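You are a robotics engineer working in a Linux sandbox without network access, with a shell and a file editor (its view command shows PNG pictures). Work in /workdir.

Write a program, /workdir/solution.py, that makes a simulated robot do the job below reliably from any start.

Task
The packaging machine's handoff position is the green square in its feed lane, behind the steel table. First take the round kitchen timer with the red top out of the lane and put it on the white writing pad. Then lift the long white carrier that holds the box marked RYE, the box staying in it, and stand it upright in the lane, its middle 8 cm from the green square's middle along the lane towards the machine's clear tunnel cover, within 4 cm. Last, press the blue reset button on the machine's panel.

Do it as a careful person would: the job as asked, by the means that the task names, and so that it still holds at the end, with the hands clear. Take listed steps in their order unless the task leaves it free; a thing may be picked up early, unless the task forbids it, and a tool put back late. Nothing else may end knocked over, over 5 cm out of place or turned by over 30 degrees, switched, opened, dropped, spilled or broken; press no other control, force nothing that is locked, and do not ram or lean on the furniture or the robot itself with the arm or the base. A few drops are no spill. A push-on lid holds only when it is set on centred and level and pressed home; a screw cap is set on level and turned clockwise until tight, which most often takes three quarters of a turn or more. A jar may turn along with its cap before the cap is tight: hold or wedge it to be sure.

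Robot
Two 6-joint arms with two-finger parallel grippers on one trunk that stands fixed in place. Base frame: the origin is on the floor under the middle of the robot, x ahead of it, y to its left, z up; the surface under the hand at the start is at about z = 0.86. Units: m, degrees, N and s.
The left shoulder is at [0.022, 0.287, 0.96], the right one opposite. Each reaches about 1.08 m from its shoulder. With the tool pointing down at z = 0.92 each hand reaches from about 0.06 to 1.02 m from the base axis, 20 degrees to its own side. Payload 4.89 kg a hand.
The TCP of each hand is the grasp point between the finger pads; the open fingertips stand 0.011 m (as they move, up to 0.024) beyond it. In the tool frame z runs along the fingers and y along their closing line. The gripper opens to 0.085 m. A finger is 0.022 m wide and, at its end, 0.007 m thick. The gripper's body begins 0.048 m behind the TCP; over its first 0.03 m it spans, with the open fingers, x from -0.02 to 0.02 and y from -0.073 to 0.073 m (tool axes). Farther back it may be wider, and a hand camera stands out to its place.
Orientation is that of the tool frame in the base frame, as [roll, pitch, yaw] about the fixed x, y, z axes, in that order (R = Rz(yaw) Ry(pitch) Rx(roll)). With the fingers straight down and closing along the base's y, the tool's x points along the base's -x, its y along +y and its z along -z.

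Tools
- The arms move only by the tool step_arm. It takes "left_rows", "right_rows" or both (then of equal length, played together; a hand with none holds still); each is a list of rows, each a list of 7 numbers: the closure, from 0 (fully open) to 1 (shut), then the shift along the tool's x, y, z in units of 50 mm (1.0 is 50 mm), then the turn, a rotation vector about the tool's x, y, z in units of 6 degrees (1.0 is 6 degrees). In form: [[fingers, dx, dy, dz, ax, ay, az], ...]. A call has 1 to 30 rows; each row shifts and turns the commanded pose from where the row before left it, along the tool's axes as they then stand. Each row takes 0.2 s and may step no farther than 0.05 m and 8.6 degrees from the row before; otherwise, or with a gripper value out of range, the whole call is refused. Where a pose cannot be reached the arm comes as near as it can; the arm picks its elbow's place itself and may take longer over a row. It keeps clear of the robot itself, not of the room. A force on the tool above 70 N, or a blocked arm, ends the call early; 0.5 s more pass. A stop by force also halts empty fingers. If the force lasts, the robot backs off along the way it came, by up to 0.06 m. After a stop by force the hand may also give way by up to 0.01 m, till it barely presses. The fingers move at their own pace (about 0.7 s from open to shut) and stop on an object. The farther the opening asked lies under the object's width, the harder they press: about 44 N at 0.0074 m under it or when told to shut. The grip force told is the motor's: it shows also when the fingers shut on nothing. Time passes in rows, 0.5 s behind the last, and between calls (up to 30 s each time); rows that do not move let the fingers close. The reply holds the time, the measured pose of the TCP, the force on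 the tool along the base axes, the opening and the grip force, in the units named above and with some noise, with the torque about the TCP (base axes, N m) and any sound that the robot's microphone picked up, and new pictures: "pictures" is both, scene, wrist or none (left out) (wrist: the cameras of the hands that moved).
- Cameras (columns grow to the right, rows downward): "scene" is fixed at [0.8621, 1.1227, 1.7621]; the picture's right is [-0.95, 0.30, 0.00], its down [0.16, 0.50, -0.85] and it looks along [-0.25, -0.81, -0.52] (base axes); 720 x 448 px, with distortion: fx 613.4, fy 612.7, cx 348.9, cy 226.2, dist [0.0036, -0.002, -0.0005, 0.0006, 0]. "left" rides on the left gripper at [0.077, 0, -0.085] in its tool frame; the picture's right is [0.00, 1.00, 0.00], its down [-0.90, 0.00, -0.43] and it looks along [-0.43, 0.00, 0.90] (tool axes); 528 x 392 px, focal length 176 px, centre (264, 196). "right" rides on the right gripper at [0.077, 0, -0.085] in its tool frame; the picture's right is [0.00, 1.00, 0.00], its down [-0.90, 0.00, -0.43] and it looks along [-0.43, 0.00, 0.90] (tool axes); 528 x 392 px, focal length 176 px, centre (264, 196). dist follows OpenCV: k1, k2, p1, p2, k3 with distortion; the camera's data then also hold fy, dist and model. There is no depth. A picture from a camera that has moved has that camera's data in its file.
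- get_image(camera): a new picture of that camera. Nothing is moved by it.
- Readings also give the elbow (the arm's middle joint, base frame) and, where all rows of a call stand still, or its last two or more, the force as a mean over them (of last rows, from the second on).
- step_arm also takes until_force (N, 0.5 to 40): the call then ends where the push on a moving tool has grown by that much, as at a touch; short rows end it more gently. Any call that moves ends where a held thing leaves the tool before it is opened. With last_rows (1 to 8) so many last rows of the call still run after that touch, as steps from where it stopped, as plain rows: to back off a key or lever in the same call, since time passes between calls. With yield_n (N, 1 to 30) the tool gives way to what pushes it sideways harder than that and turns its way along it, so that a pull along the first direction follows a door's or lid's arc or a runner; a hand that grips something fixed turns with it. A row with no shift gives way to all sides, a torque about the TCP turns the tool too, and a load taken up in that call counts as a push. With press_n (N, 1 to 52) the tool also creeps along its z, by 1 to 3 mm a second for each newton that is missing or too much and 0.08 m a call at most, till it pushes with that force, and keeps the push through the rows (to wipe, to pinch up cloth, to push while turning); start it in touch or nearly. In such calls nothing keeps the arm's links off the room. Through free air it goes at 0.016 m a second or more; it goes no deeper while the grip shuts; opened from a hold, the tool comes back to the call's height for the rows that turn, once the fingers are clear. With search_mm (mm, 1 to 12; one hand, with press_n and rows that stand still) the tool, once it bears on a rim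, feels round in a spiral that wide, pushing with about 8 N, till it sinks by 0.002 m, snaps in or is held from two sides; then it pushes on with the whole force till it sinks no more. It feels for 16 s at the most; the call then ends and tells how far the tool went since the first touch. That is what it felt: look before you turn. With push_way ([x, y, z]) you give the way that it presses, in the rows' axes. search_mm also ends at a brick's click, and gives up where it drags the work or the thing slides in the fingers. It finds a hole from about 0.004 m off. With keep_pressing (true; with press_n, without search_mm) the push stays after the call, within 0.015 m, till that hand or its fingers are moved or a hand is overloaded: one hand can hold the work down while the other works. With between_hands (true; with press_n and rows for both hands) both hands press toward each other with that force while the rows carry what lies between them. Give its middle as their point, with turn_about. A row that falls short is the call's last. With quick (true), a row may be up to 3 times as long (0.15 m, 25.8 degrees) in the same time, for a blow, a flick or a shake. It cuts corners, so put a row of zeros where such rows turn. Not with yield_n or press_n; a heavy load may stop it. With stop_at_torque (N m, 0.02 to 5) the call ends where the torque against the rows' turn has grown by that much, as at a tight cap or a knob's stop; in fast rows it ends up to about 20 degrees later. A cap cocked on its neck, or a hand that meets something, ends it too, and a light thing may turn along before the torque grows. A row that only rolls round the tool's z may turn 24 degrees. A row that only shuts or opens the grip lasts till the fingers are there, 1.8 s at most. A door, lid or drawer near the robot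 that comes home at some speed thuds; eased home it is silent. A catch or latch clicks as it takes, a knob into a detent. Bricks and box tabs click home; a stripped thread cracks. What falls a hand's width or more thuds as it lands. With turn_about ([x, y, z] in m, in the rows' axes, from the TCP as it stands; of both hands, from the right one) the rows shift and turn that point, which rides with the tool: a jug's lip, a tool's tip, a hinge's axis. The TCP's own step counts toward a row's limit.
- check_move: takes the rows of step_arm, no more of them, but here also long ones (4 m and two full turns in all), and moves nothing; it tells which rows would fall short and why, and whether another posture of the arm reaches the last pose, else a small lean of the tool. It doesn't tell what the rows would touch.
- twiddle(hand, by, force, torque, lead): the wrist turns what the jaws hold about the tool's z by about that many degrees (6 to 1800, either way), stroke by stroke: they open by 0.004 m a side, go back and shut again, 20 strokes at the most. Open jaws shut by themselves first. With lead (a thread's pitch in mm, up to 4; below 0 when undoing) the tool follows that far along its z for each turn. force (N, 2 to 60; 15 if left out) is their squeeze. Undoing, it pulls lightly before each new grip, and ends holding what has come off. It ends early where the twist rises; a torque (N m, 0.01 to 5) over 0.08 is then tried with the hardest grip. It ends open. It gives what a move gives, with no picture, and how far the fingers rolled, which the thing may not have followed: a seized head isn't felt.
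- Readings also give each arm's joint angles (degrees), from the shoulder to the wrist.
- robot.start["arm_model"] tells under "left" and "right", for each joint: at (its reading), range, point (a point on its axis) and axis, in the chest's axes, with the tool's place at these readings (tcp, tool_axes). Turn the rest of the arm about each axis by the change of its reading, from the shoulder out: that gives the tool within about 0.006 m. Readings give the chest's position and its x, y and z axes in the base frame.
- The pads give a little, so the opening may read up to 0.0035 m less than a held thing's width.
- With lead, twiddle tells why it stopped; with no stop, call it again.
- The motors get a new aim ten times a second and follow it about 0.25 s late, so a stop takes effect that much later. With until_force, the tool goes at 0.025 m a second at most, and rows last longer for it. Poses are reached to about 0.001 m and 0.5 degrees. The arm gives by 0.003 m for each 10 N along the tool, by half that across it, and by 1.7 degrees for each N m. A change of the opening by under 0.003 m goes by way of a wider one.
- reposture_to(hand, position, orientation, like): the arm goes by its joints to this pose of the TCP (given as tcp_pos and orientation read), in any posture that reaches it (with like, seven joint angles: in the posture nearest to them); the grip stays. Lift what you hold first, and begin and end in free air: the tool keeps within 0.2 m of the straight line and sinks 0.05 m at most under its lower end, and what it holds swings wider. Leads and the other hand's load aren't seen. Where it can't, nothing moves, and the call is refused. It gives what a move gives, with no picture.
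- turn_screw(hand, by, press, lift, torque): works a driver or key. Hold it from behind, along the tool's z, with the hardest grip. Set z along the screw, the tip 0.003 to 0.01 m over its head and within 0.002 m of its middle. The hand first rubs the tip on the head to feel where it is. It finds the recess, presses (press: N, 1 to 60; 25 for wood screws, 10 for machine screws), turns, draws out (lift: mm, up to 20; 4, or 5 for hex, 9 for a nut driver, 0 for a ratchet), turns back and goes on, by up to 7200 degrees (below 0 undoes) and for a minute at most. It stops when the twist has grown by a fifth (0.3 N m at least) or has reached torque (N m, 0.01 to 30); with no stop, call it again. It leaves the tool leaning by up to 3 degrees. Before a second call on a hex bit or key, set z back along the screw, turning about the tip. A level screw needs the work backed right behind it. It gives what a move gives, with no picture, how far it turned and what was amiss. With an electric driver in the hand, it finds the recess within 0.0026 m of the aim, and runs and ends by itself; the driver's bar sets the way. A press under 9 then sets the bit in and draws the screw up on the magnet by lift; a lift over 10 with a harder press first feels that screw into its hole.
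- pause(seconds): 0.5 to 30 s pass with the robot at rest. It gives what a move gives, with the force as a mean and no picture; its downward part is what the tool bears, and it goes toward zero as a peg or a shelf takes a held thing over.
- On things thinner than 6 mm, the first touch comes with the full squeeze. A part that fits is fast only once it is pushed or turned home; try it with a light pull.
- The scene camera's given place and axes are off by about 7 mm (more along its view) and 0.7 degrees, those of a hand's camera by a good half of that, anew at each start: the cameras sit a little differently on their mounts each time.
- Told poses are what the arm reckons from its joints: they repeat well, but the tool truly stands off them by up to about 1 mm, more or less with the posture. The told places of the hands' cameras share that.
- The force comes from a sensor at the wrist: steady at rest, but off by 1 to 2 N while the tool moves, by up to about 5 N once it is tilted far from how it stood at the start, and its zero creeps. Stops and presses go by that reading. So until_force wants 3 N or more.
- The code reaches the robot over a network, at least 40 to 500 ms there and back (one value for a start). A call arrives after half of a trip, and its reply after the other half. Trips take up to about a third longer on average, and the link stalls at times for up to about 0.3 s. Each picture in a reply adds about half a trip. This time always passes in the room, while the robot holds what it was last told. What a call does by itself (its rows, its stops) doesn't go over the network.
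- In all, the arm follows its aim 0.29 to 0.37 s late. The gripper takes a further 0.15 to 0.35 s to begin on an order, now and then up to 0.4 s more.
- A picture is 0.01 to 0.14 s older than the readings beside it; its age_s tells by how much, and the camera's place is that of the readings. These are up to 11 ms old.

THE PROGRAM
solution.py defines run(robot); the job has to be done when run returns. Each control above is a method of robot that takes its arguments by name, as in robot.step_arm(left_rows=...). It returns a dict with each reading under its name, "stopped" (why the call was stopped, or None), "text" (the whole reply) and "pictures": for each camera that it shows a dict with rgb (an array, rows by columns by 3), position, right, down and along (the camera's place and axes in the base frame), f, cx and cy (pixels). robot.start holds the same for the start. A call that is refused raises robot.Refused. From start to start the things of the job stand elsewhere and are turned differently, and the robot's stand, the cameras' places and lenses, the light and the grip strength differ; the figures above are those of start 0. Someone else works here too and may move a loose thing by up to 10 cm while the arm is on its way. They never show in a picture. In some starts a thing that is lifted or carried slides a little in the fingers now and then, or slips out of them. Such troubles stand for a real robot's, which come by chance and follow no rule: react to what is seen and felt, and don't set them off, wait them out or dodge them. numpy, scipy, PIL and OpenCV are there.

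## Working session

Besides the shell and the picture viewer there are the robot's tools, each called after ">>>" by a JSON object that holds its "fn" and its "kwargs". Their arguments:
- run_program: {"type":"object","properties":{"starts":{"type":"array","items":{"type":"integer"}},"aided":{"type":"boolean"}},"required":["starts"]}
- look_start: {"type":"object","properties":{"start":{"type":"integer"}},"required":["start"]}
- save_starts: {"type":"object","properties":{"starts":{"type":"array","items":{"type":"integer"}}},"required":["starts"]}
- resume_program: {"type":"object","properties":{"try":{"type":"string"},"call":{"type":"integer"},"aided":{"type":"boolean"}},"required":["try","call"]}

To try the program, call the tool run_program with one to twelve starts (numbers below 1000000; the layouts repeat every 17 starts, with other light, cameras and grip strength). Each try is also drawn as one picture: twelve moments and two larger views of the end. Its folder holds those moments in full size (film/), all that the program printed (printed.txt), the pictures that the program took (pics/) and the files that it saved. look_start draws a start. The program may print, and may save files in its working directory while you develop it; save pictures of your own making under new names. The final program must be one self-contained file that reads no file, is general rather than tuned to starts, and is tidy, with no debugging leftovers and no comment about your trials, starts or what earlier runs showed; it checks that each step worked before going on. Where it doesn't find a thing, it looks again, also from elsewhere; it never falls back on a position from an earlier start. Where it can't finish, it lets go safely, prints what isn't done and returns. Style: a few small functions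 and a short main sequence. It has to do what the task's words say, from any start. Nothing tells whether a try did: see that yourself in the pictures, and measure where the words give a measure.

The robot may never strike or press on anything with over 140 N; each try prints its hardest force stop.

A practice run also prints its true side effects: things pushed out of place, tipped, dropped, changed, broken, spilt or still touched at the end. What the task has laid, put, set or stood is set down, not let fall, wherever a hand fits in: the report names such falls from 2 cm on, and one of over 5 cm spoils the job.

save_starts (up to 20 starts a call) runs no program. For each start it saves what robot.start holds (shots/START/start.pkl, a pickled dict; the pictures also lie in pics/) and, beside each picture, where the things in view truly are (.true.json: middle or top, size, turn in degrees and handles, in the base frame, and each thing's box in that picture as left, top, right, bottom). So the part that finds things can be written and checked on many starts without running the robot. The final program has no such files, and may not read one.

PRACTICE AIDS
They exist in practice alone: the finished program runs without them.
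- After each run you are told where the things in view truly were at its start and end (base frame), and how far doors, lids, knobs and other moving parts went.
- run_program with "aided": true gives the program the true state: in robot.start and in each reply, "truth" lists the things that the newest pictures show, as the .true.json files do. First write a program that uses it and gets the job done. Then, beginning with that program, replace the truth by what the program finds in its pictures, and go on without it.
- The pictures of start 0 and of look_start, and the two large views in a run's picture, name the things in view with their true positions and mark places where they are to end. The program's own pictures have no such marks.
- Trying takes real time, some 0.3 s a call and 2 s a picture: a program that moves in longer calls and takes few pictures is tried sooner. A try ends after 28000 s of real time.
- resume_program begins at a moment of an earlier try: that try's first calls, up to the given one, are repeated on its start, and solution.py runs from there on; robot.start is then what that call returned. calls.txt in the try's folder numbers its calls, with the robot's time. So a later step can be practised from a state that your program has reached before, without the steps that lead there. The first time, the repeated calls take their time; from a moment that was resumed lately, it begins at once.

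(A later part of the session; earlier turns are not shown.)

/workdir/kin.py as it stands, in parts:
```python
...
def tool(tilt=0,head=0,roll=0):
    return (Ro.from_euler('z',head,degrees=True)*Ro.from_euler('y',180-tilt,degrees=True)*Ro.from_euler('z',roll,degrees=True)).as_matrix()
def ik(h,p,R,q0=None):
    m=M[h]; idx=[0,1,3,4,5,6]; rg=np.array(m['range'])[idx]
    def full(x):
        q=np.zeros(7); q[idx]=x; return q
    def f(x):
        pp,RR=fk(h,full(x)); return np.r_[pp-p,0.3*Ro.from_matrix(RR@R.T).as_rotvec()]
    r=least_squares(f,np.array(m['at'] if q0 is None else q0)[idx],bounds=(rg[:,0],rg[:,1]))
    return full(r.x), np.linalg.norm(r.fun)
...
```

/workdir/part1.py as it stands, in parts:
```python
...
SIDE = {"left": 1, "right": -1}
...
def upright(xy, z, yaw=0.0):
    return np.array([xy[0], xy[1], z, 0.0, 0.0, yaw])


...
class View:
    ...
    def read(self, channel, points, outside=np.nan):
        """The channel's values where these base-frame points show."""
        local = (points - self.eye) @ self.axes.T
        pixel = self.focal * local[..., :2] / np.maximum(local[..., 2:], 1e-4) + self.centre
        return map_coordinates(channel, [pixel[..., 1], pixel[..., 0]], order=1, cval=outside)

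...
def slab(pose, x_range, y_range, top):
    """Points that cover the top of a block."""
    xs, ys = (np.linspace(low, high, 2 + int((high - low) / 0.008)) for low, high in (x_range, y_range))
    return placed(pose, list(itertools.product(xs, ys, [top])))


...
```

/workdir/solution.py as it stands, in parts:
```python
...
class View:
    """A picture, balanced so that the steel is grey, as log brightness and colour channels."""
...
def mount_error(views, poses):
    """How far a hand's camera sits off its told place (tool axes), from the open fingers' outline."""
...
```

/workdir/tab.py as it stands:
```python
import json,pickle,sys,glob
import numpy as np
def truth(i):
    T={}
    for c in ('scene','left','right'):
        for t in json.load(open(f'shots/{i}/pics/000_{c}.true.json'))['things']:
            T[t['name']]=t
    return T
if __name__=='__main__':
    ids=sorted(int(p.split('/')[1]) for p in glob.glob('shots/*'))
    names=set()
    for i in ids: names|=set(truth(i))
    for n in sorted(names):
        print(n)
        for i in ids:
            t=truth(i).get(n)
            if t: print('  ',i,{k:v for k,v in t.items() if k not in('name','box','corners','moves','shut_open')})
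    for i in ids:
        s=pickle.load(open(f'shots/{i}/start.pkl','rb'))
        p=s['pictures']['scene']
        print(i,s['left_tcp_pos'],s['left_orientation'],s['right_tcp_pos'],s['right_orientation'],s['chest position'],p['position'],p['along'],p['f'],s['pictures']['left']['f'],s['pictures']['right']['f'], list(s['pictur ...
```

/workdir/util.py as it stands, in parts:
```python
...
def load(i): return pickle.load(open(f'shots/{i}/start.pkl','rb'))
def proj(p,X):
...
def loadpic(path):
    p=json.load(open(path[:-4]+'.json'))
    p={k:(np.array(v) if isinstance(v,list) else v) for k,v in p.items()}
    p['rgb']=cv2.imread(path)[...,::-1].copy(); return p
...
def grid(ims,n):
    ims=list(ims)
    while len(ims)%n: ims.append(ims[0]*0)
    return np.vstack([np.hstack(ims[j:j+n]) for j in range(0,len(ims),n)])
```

View /workdir/v/a.png

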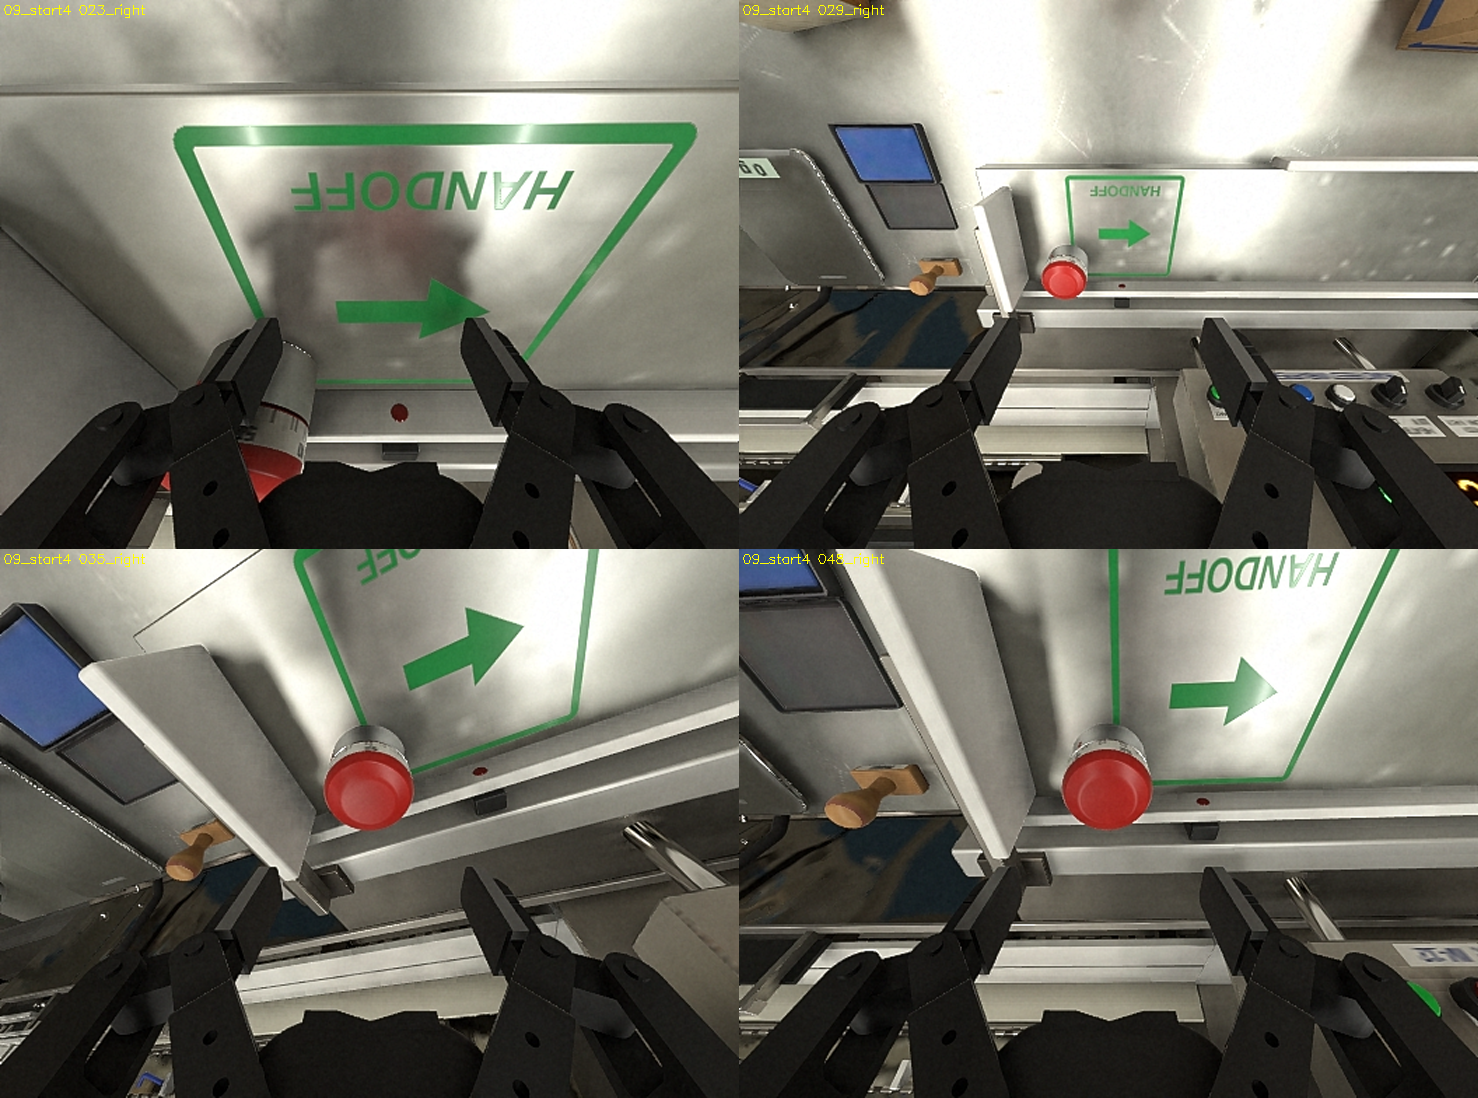

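```bash
cd /workdir && cat util.py | head -40; cat kin.py | head -60
```

```text
import pickle,cv2,numpy as np,json,glob
from tab import truth
def load(i): return pickle.load(open(f'shots/{i}/start.pkl','rb'))
def proj(p,X):
    X=np.atleast_2d(np.asarray(X,float))-p['position']
    R=np.array([p['right'],p['down'],p['along']])
    c=X@R.T
    x,y=c[...,0]/c[...,2],c[...,1]/c[...,2]
    if 'dist' in p:
        k1,k2,p1,p2,k3=p['dist']; r=x*x+y*y; g=1+k1*r+k2*r*r+k3*r**3
        x,y=x*g+2*p1*x*y+p2*(r+2*x*x),y*g+p1*(r+2*y*y)+2*p2*x*y
    return np.stack([p['f']*x+p['cx'],p.get('fy',p['f'])*y+p['cy']],-1)
def loadpic(path):
    p=json.load(open(path[:-4]+'.json'))
    p={k:(np.array(v) if isinstance(v,list) else v) for k,v in p.items()}
    p['rgb']=cv2.imread(path)[...,::-1].copy(); return p
def crop(p,X,half,size):
    u,v=proj(p,X)[0]
    s=size/(2*half)
    M=np.array([[s,0,-(u-half)*s],[0,s,-(v-half)*s]])
    return cv2.warpAffine(p['rgb'][...,::-1].copy(),M,(size,size),flags=cv2.INTER_CUBIC),M
def grid(ims,n):
    ims=list(ims)
    while len(ims)%n: ims.append(ims[0]*0)
    return np.vstack([np.hstack(ims[j:j+n]) for j in range(0,len(ims),n)])
from util import *
from scipy.spatial.transform import Rotation as Ro
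from scipy.optimize import least_squares
S=load(0); M=S['arm_model']; C=np.array(S['chest position'])
def fk(h,q,pts=False):
    m=M[h]; R=np.eye(3); t=np.zeros(3); P=[]
    for a,p,q0,qq in zip(m['axis'],m['point'],m['at'],q):
        P.append(R@np.array(p)+t+C)
        r=Ro.from_rotvec(np.array(a)*np.radians(qq-q0)).as_matrix()
        t=t+R@(np.array(p)-r@np.array(p)); R=R@r
    if pts: return np.array(P)
    return R@np.array(m['tcp'])+t+C, R@np.array(m['tool_axes']).T
def tool(tilt=0,head=0,roll=0):
    return (Ro.from_euler('z',head,degrees=True)*Ro.from_euler('y',180-tilt,degrees=True)*Ro.from_euler('z',roll,degrees=True)).as_matrix()
def ik(h,p,R,q0=None):
    m=M[h]; idx=[0,1,3,4,5,6]; rg=np.array(m['range'])[idx]
    def full(x):
        q=np.zeros(7); q[idx]=x; return q
    def f(x):
        pp,RR=fk(h,full(x)); return np.r_[pp-p,0.3*Ro.from_matrix(RR@R.T).as_rotvec()]
    r=least_squares(f,np.array(m['at'] if q0 is None else q0)[idx],bounds=(rg[:,0],rg[:,1]))
    return full(r.x), np.linalg.norm(r.fun)
if __name__=='__main__':
    np.set_printoptions(precision=3,suppress=True,linewidth=200)
    for h,p in [('left',[0.87,-0.047,1.0]),('left',[0.87,-0.047,1.08]),('left',[0.87,-0.1,1.08]),('right',[0.85,-0.183,1.09]),('right',[0.917,-0.19,0.92]),('right',[0.917,-0.1,0.92]),('right',[0.917,0.0,0.92]),('right',[0.917,-0.19,1.05]),('right',[0.28,0.23,0.89]),('right',[0.3,-0.1,0.89]),('left',[0.45,-0.12,0.96]),('right',[0.42,-0.45,0.97]),('left',[1.04,-0.08,1.05]),('right',[1.04,-0.08,1.05]),('right',[1.04,0.02,1.05]),('left',[1.04,0.02,1.05]),('left',[1.04,0.17,1.05])]:
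        print(h,p)
        for t in (0,15,25,35,45,55):
            q,e=ik(h,np.array(p),tool(t)); print('    ',t,np.round(q),round(e,4))
```

```bash
cd /workdir && cat > runview.py <<'E'
from util import *
import solution as S
def mount(d,h):
    p=loadpic(f'{d}/pics/000_{h}.png'); return S.mount_error([S.View(p)],[toolpose(p)])
def toolpose(p):
    C=np.array([p['right'],p['down'],p['along']]); 
    s=load(0); q=s['pictures']['right']; R0=S.Rotation.from_euler('xyz',s['right_orientation'],degrees=True).as_matrix()
    Ct=np.array([q['right'],q['down'],q['along']])@R0; off=(np.array(q['position'])-s['right_tcp_pos'])@R0
    R=np.linalg.solve(C,Ct); return p['position']-R@off,R
_m={}
def view(d,name):
    h=name.split('_')[1]; p=loadpic(f'{d}/pics/{name}.png')
    if h=='scene': return S.View(p),p
    if (d,h) not in _m: _m[d,h]=mount(d,h)
    p['tool']=toolpose(p); sh=p['tool'][1]@_m[d,h]; v=S.View(p,sh); p['position']=p['position']+sh; return v,p
E
python3 - <<'E'
from runview import *
d='runs/009_start4'
# x-z light field at fixed y
ims=[]
for nm in ('023_right','048_right','029_right','007_right'):
    v,p=view(d,nm)
    X,Z=np.meshgrid(np.arange(0.94,1.05,0.0004),np.arange(1.0,0.89,-0.0004))
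    uv=proj(p,np.dstack([X,0*X-0.25,Z])).astype(np.float32)-0.5
    im=cv2.remap(p['rgb'][...,::-1].copy(),uv[...,0],uv[...,1],cv2.INTER_CUBIC)
    for x in np.arange(0.94,1.05,0.01):
        for z in np.arange(0.9,1.0,0.01): cv2.circle(im,(int(round((x-0.94)/0.0004)),int(round((1-z)/0.0004))),1,(0,0,255) if abs(z-0.9)<1e-4 or abs(x-0.97)<1e-4 else (255,255,0),-1)
    ims.append(im)
for nm in ('023_right','048_right','029_right','007_right'):
    v,p=view(d,nm)
    Y,Z=np.meshgrid(np.arange(-0.48,-0.37,0.0004)[:ims[0].shape[1]],np.arange(1.0,0.89,-0.0004))
    uv=proj(p,np.dstack([0*Y+0.87,Y,Z])).astype(np.float32)-0.5
    im=cv2.remap(p['rgb'][...,::-1].copy(),uv[...,0],uv[...,1],cv2.INTER_CUBIC)
    im=cv2.resize(im,ims[0].shape[1::-1])
    for x in np.arange(-0.48,-0.37,0.01):
        for z in np.arange(0.9,1.0,0.01): cv2.circle(im,(int(round((x+0.48)/0.0004)),int(round((1-z)/0.0004))),1,(0,0,255) if abs(z-0.9)<1e-4 or abs(x+0.42)<1e-4 else (255,255,0),-1)
    ims.append(im)
cv2.imwrite('v/a.png',grid(ims,4))
E
```

```text
(no output)
```

View /workdir/v/a.png

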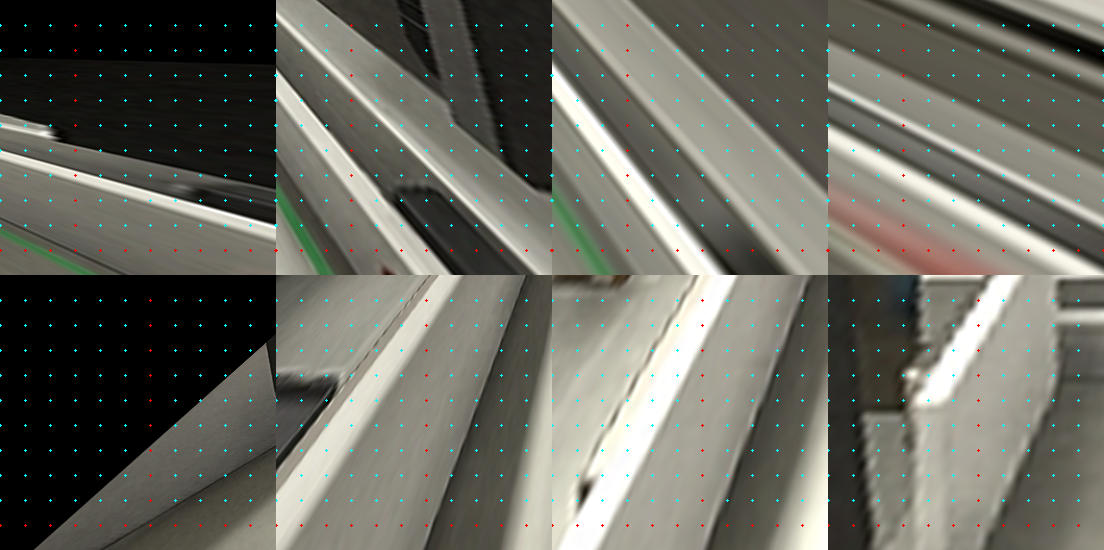

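```bash
cd /workdir && python3 - <<'E'
from runview import *
ims=[]
for s,nm in ((1,'023_right'),(11,'023_right'),(16,'023_right'),(1,None),(14,None),(11,None)):
    d=f'runs/009_start{s}'
    if nm is None:
        fs=sorted(glob.glob(d+'/pics/*_left.png')); nm=fs[2].split('/')[-1][:-4]
        if s!=1: nm='%03d_right'%(int(nm[:3])+1)
    v,p=view(d,nm); im=p['rgb'][...,::-1].copy()
    if nm[:3]=='023':
        c={1:(0.915,-0.294),11:(0.904,-0.392),16:(0.903,-0.188)}[s]
        a=np.radians(np.arange(90,271,15))
        for z in (0.934,0.95):
            for u in proj(p,np.c_[c[0]+0.031*np.cos(a),c[1]+0.031*np.sin(a),0*a+z]): cv2.circle(im,tuple(int(x) for x in u),2,(255,255,0),-1)
    ims.append(cv2.resize(im,None,fx=0.8,fy=0.8,interpolation=cv2.INTER_AREA))
cv2.imwrite('v/a.png',grid(ims,3))
E
```

```text
(no output)
```

View /workdir/v/a.png

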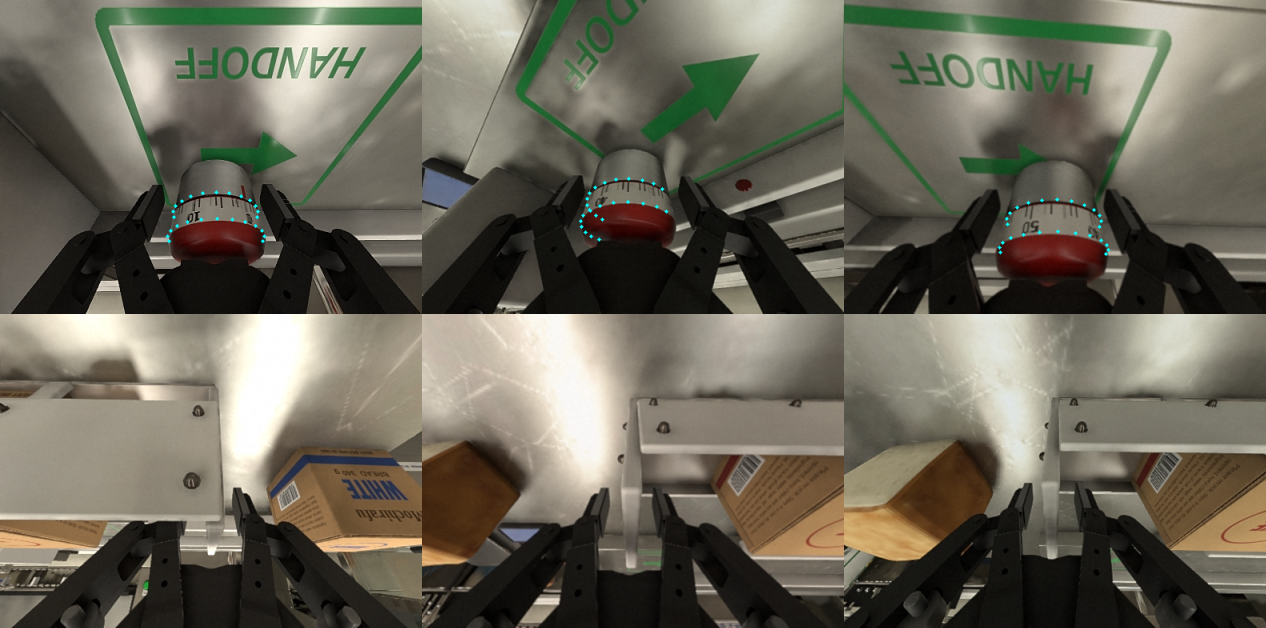

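```bash
cd /workdir && cat > sl.py <<'E'
import sys,re,glob,ast,numpy as np
for d in sorted(sum([glob.glob('runs/%s_start*'%a) for a in sys.argv[1:]],[]), key=lambda d:int(d.split('start')[1])):
    L=open(d+'/log.txt').read().split('\n'); last={}; out=[]; tim=[]; base={}
    for l in L:
        m=re.match(r'(\d+) \S+ ([lr]) (\[.*?\]) .* F (\[.*?\]) M (\[.*?\]) w (\S+) (\S+)',l)
        if m:
            last[m[2]]=[np.array(ast.literal_eval(m[i])) for i in (3,4,5,6,7)]
            if last[m[2]][4]<5: base[m[2]]=last[m[2]]
        m=re.match(r'\s+TRUE walled loaf carrier (\[.*?\]) (\S+) (\S+)',l)
        if m:
            l_,r_=last['l'],last['r']; dF={h:last[h][1]-base[h][1] for h in 'lr'}; dM=sum(last[h][2]-base[h][2] for h in 'lr')
            out.append('%s/%.0f/%.1f/%.2f'%(m[3],dF['l'][2]-dF['r'][2],dM[0],dM[1]))
        m=re.match(r'\s+TRUE kitchen timer (\[.*?\]) (\S+) (\S+)',l)
        if m:
            h=[h for h in 'lr' if h in last and last[h][4]>5]
            tim.append('%d'%round(1000*(last[h[0]][0][2]-ast.literal_eval(m[1])[2])) if h else 'MV')
        m=re.match(r'\s+TRUE (?!kitchen|walled|small rye|packaging machine reset)(.*)',l)
        if m: out.append(m[1])
    print(d[5:],' '.join(tim),'|',' '.join(out))
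E
python3 sl.py 007 008 009
```

```text
007_start0 4 5 5 5 5 4 | 0/-0/0.1/-0.05 0/-0/0.0/-0.09 0/0/0.1/-0.02 0/-0/0.1/-0.11 0/-1/0.2/-0.09 0/-0/0.1/0.03
009_start1 5 4 5 5 4 5 4 | 0/-0/0.1/-0.10 0/-1/-0.0/-0.03 0/0/-0.1/-0.07 0/-0/0.1/-0.16 0/-1/0.0/-0.13 0/0/-0.1/-0.02
008_start2 MV 4 4 4 4 4 4 | 0/-2/0.2/-0.03 0/-0/0.1/0.13 5/14/-1.8/0.13 5/10/-1.6/0.05 5/10/-1.8/0.09 5/10/-1.2/-0.06 2/3/0.4/-0.06 0/0/0.0/0.00
008_start3 5 5 5 5 5 5 | 0/-1/0.2/0.09 0/-0/0.2/0.19 1/2/-0.0/-0.09 1/0/0.1/-0.06 1/-1/0.2/0.15
009_start4 MV | 
009_start5 3 4 3 4 4 4 | 0/-1/0.1/0.01 0/0/-0.1/0.00 0/0/-0.0/0.02 0/1/0.1/-0.05 0/1/-0.0/0.04
009_start6 4 6 6 6 6 6 | 5/-11/1.7/0.07 5/-15/1.8/-0.05 5/-14/1.9/-0.14 5/-12/2.1/-0.05 5/-13/2.1/0.02 5/-11/1.4/0.02 0/-6/0.4/-0.21
009_start7 4 5 4 4 4 5 | 0/-0/0.2/0.00 0/1/0.1/-0.09 1/-3/0.7/-0.04 1/-3/0.7/-0.02 1/-4/0.6/-0.14 1/-4/0.5/0.07 0/-1/0.2/0.14
008_start8 MV 4 3 3 3 4 4 | 0/2/-0.1/-0.16 0/1/0.1/-0.12 0/1/-0.0/-0.27 0/2/0.0/-0.01 1/4/-0.4/-0.07 0/4/-0.3/-0.12 0/2/-0.1/-0.50
009_start9 4 3 4 3 4 3 | 0/-1/0.1/-0.02 0/0/-0.0/-0.16 0/1/-0.2/-0.16 0/-0/-0.0/-0.13 0/1/-0.2/-0.20 0/-0/-0.1/0.01
009_start10 MV MV 5 5 5 5 5 5 | 0/0/-0.0/0.00 0/0/-0.0/0.00 0/-0/-0.1/-0.05 0/-1/-0.1/-0.06 0/-0/-0.0/0.06 0/-0/-0.1/0.03
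009_start11 5 4 5 4 5 5 | 0/1/-0.1/-0.05 0/1/-0.2/-0.10 0/1/-0.1/-0.02 0/1/-0.2/-0.08 0/0/-0.2/-0.12 1/-1/0.2/-0.01 0/-0/0.0/-0.06
008_start12 3 4 4 4 3 4 | 0/0/0.0/0.02 0/-1/0.1/-0.03 0/-0/0.1/0.03 0/-1/-0.0/-0.04 0/-1/0.0/0.05 0/-2/0.2/-0.07 0/-0/-0.0/0.31
009_start13 4 4 5 4 4 5 | 0/-0/0.2/-0.42 0/0/-0.0/-0.17 0/-1/0.1/-0.15 0/0/0.1/-0.31 0/-1/0.1/-0.14 0/-1/0.1/-0.28 0/-1/0.1/-0.13
009_start14 4 4 3 3 4 3 | 0/-0/0.2/-0.11 0/-2/0.2/-0.07 0/0/-0.1/0.04 0/-2/0.2/0.02 0/-1/0.1/-0.10 0/0/0.2/0.12
009_start15 3 4 4 3 5 5 | 0/-2/0.1/-0.05 0/0/0.0/0.07 0/-1/0.0/-0.12 0/-0/0.0/0.03 0/-1/0.2/-0.11 0/-2/0.1/0.16
009_start16 5 4 5 5 5 5 | 0/-1/0.1/-0.09 0/-1/0.1/0.05 0/-1/0.1/-0.17 0/-1/-0.0/0.01 0/-2/0.1/-0.06 0/-1/-0.0/0.06
```

```bash
cd /workdir && cat > fmap.py <<'E'
from kin import *
import itertools,solution as So
from scipy.spatial import cKDTree
from multiprocessing import Pool
MACHINE=[((-0.1,0.1),(-0.22,0.55),0.0),((-0.1,-0.09),(0.16,0.55),0.03),((0.09,0.1),(-0.22,0.55),0.03),((0.115,0.16),(-0.22,0.55),0.04),((-0.078,0.16),(-0.19,-0.15),0.08),((0.11,0.16),(-0.15,-0.12),0.06),((0.15,0.2),(0.09,0.5),0.14),((0.15,0.2),(0.09,0.5),0.24)]
sections=[(0,0.011,0.05,0.011),(0,0.011,0.053,-0.008),(0,0.014,0.06,-0.022),(0,0.018,0.072,-0.032),(0,0.02,0.073,-0.06),(0,0.04,0.073,-0.085),(0.085,0.025,0.025,-0.08),(-0.05,0.022,0.03,-0.095)]
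shape=np.array([(x+i*a,j*b,z) for x,a,b,z in sections for i in(-1,0,1) for j in(-1,-.5,0,.5,1)])
def f(a):
    yh,x,dy,hand=a; lane=So.upright((0.88,yh),0.9); tops=np.vstack([So.slab(lane,*p) for p in MACHINE]); op=[]
    nat=np.degrees(np.arctan2(yh+dy-0.29*So.SIDE[hand],x))/2
    for h in (0.021,0.055):
        tcp=np.array([x,yh+dy,0.9+h]); tree=cKDTree(tops[tops[:,2]>tcp[2]-0.018])
        for tilt,turn in itertools.product((15,25,35,0),range(-130,131,10)):
            R=tool(tilt,nat+turn); sw=tcp+shape@R.T+np.arange(0,0.1,0.01)[:,None,None]*So.UP
            room=min(tree.query(sw,distance_upper_bound=0.03)[0].min(),0.02)
            op.append((room-4e-5*abs(turn)-1.5e-4*abs(tilt-15)-0.012*(h>0.03)-(room<0.007),room,h,tilt,nat+turn,R,tcp))
    for s,room,h,tilt,hd,R,tcp in sorted(op,key=lambda o:-o[0])[:60]:
        if ik(hand,tcp+[0,0,0.114],R)[1]<1e-3: return '%s%2d/%4d/%2d'%('H' if h>0.03 else ' ',tilt,hd,room*1000)
    return '    ---    '
if __name__=='__main__':
  with Pool(8) as P:
    for yh,hand in ((-0.32,'right'),(-0.07,'right'),(-0.07,'left')):
        print(yh,hand)
        xs=(0.81,0.87,0.905,0.92,0.939)
        for dy in (-0.119,-0.1,-0.082,-0.06,0,0.1,0.18):
            print('%6.3f'%dy,*P.map(f,[(yh,x,dy,hand) for x in xs]))
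E
nproc; time python3 fmap.py
```

```text
2
-0.32 right
-0.119  15/ -75/17  15/ -84/13  15/ -84/11 H15/ -84/13  15/ -24/ 2
-0.100  15/ -54/20  15/ -74/20  25/ -64/14 H15/ -74/20 H15/ -63/ 9
-0.082  15/ -33/20  15/ -63/20  15/ -53/17  35/ -33/10 H15/ -43/13
-0.060  15/ -23/20  15/ -22/20  15/ -22/20  15/ -22/18  15/  -2/15
 0.000  15/  -1/20  15/   0/20  15/   0/20  15/   0/20  15/   0/17
 0.100  15/ -17/20  15/   2/20  15/   2/20  15/   2/20  15/   2/16
 0.180  15/  -4/ 8  15/   4/20  15/   4/20  15/   4/20  15/   4/14
-0.07 right
-0.119  15/ -76/18  15/ -86/15  15/   3/ 2  15/ -16/ 2  15/  13/ 2
-0.100  15/ -55/20  15/ -76/20  25/ -66/14 H25/  83/13  15/ -26/ 2
-0.082  15/ -35/20  15/ -55/20  15/ -55/16  25/ -35/ 8 H35/ -35/16
-0.060  15/ -24/20  15/ -24/20  15/ -24/20  15/ -15/18  15/   4/13
 0.000  15/   7/20  15/   7/20  15/   6/20  15/   6/20  25/  -3/14
 0.100  15/ -19/20  15/  10/20  25/   9/20  25/   9/20  35/   0/15
 0.180 H15/  13/20  25/  12/20  35/  31/20  35/  31/10     ---    
-0.07 left
-0.119  35/ -75/15  35/ -44/ 3     ---         ---         ---    
-0.100  25/ -54/20  35/ -63/14     ---         ---         ---    
-0.082  25/ -34/20  35/ -53/20     ---         ---         ---    
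-0.060  15/ -23/20  25/ -22/20  35/ -12/20     ---         ---    
 0.000  15/ -11/20  25/ -11/20  25/ -20/20  35/ -10/20  35/ -10/ 7
 0.100  15/ -18/20  15/  -8/20  15/  -8/20  25/  -7/20  25/   2/15
 0.180 H15/  -6/20  15/  -5/20  15/  -5/20  15/  -5/20  15/  -5/13
real	0m15.296s
user	0m28.348s
sys	0m0.140s
```

```bash
cd /workdir && sed -i 's/ik(hand,tcp+\[0,0,0.114\],R)/ik(hand,np.r_[tcp[:2],1.01],R)/; s/(-0.07,.left.))/(-0.22,"right"))/; s/(-0.119,-0.1,-0.082,-0.06,0,0.1,0.18)/(-0.119,-0.11,-0.1,-0.09)/; s/(15,25,35,0)/(15,25,35,45)/' fmap.py && python3 fmap.py
```

```text
-0.32 right
-0.119  15/ -75/17  15/ -84/13  15/ -84/11 H15/ -94/13  15/ -24/ 2
-0.110  15/ -64/19  15/ -84/20  15/ -74/12 H15/ -84/18 H15/ -74/ 8
-0.100  15/ -54/20  15/ -74/20  25/ -64/14 H15/ -74/20 H15/ -63/ 9
-0.090  15/ -44/20  15/ -63/20  25/ -53/15 H15/ -63/20 H25/ -43/13
-0.07 right
-0.119  15/ -76/18  15/ -86/15  15/   3/ 2  15/ -16/ 2  15/  13/ 2
-0.110  15/ -66/20  15/ -86/20  25/ -66/ 7 H15/  83/ 7  15/  -6/ 2
-0.100  15/ -55/20  15/ -76/20  15/ -66/13 H15/  83/17 H35/ -56/ 9
-0.090  15/ -45/20  15/ -65/20  25/ -55/16 H25/ -55/20 H25/ -46/14
-0.22 right
-0.119  15/ -81/18  15/ -91/16  15/ -81/10 H15/ -91/16  15/  -1/ 1
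-0.110  15/ -71/20  15/ -81/19  15/ -81/11 H15/ -81/19 H15/ -71/ 8
-0.100  15/ -51/20  15/ -80/20  15/ -70/12 H15/ -70/20 H25/ -60/11
-0.090  15/ -40/19  15/ -70/20  15/ -60/14 H15/ -60/20 H35/ -50/14
```

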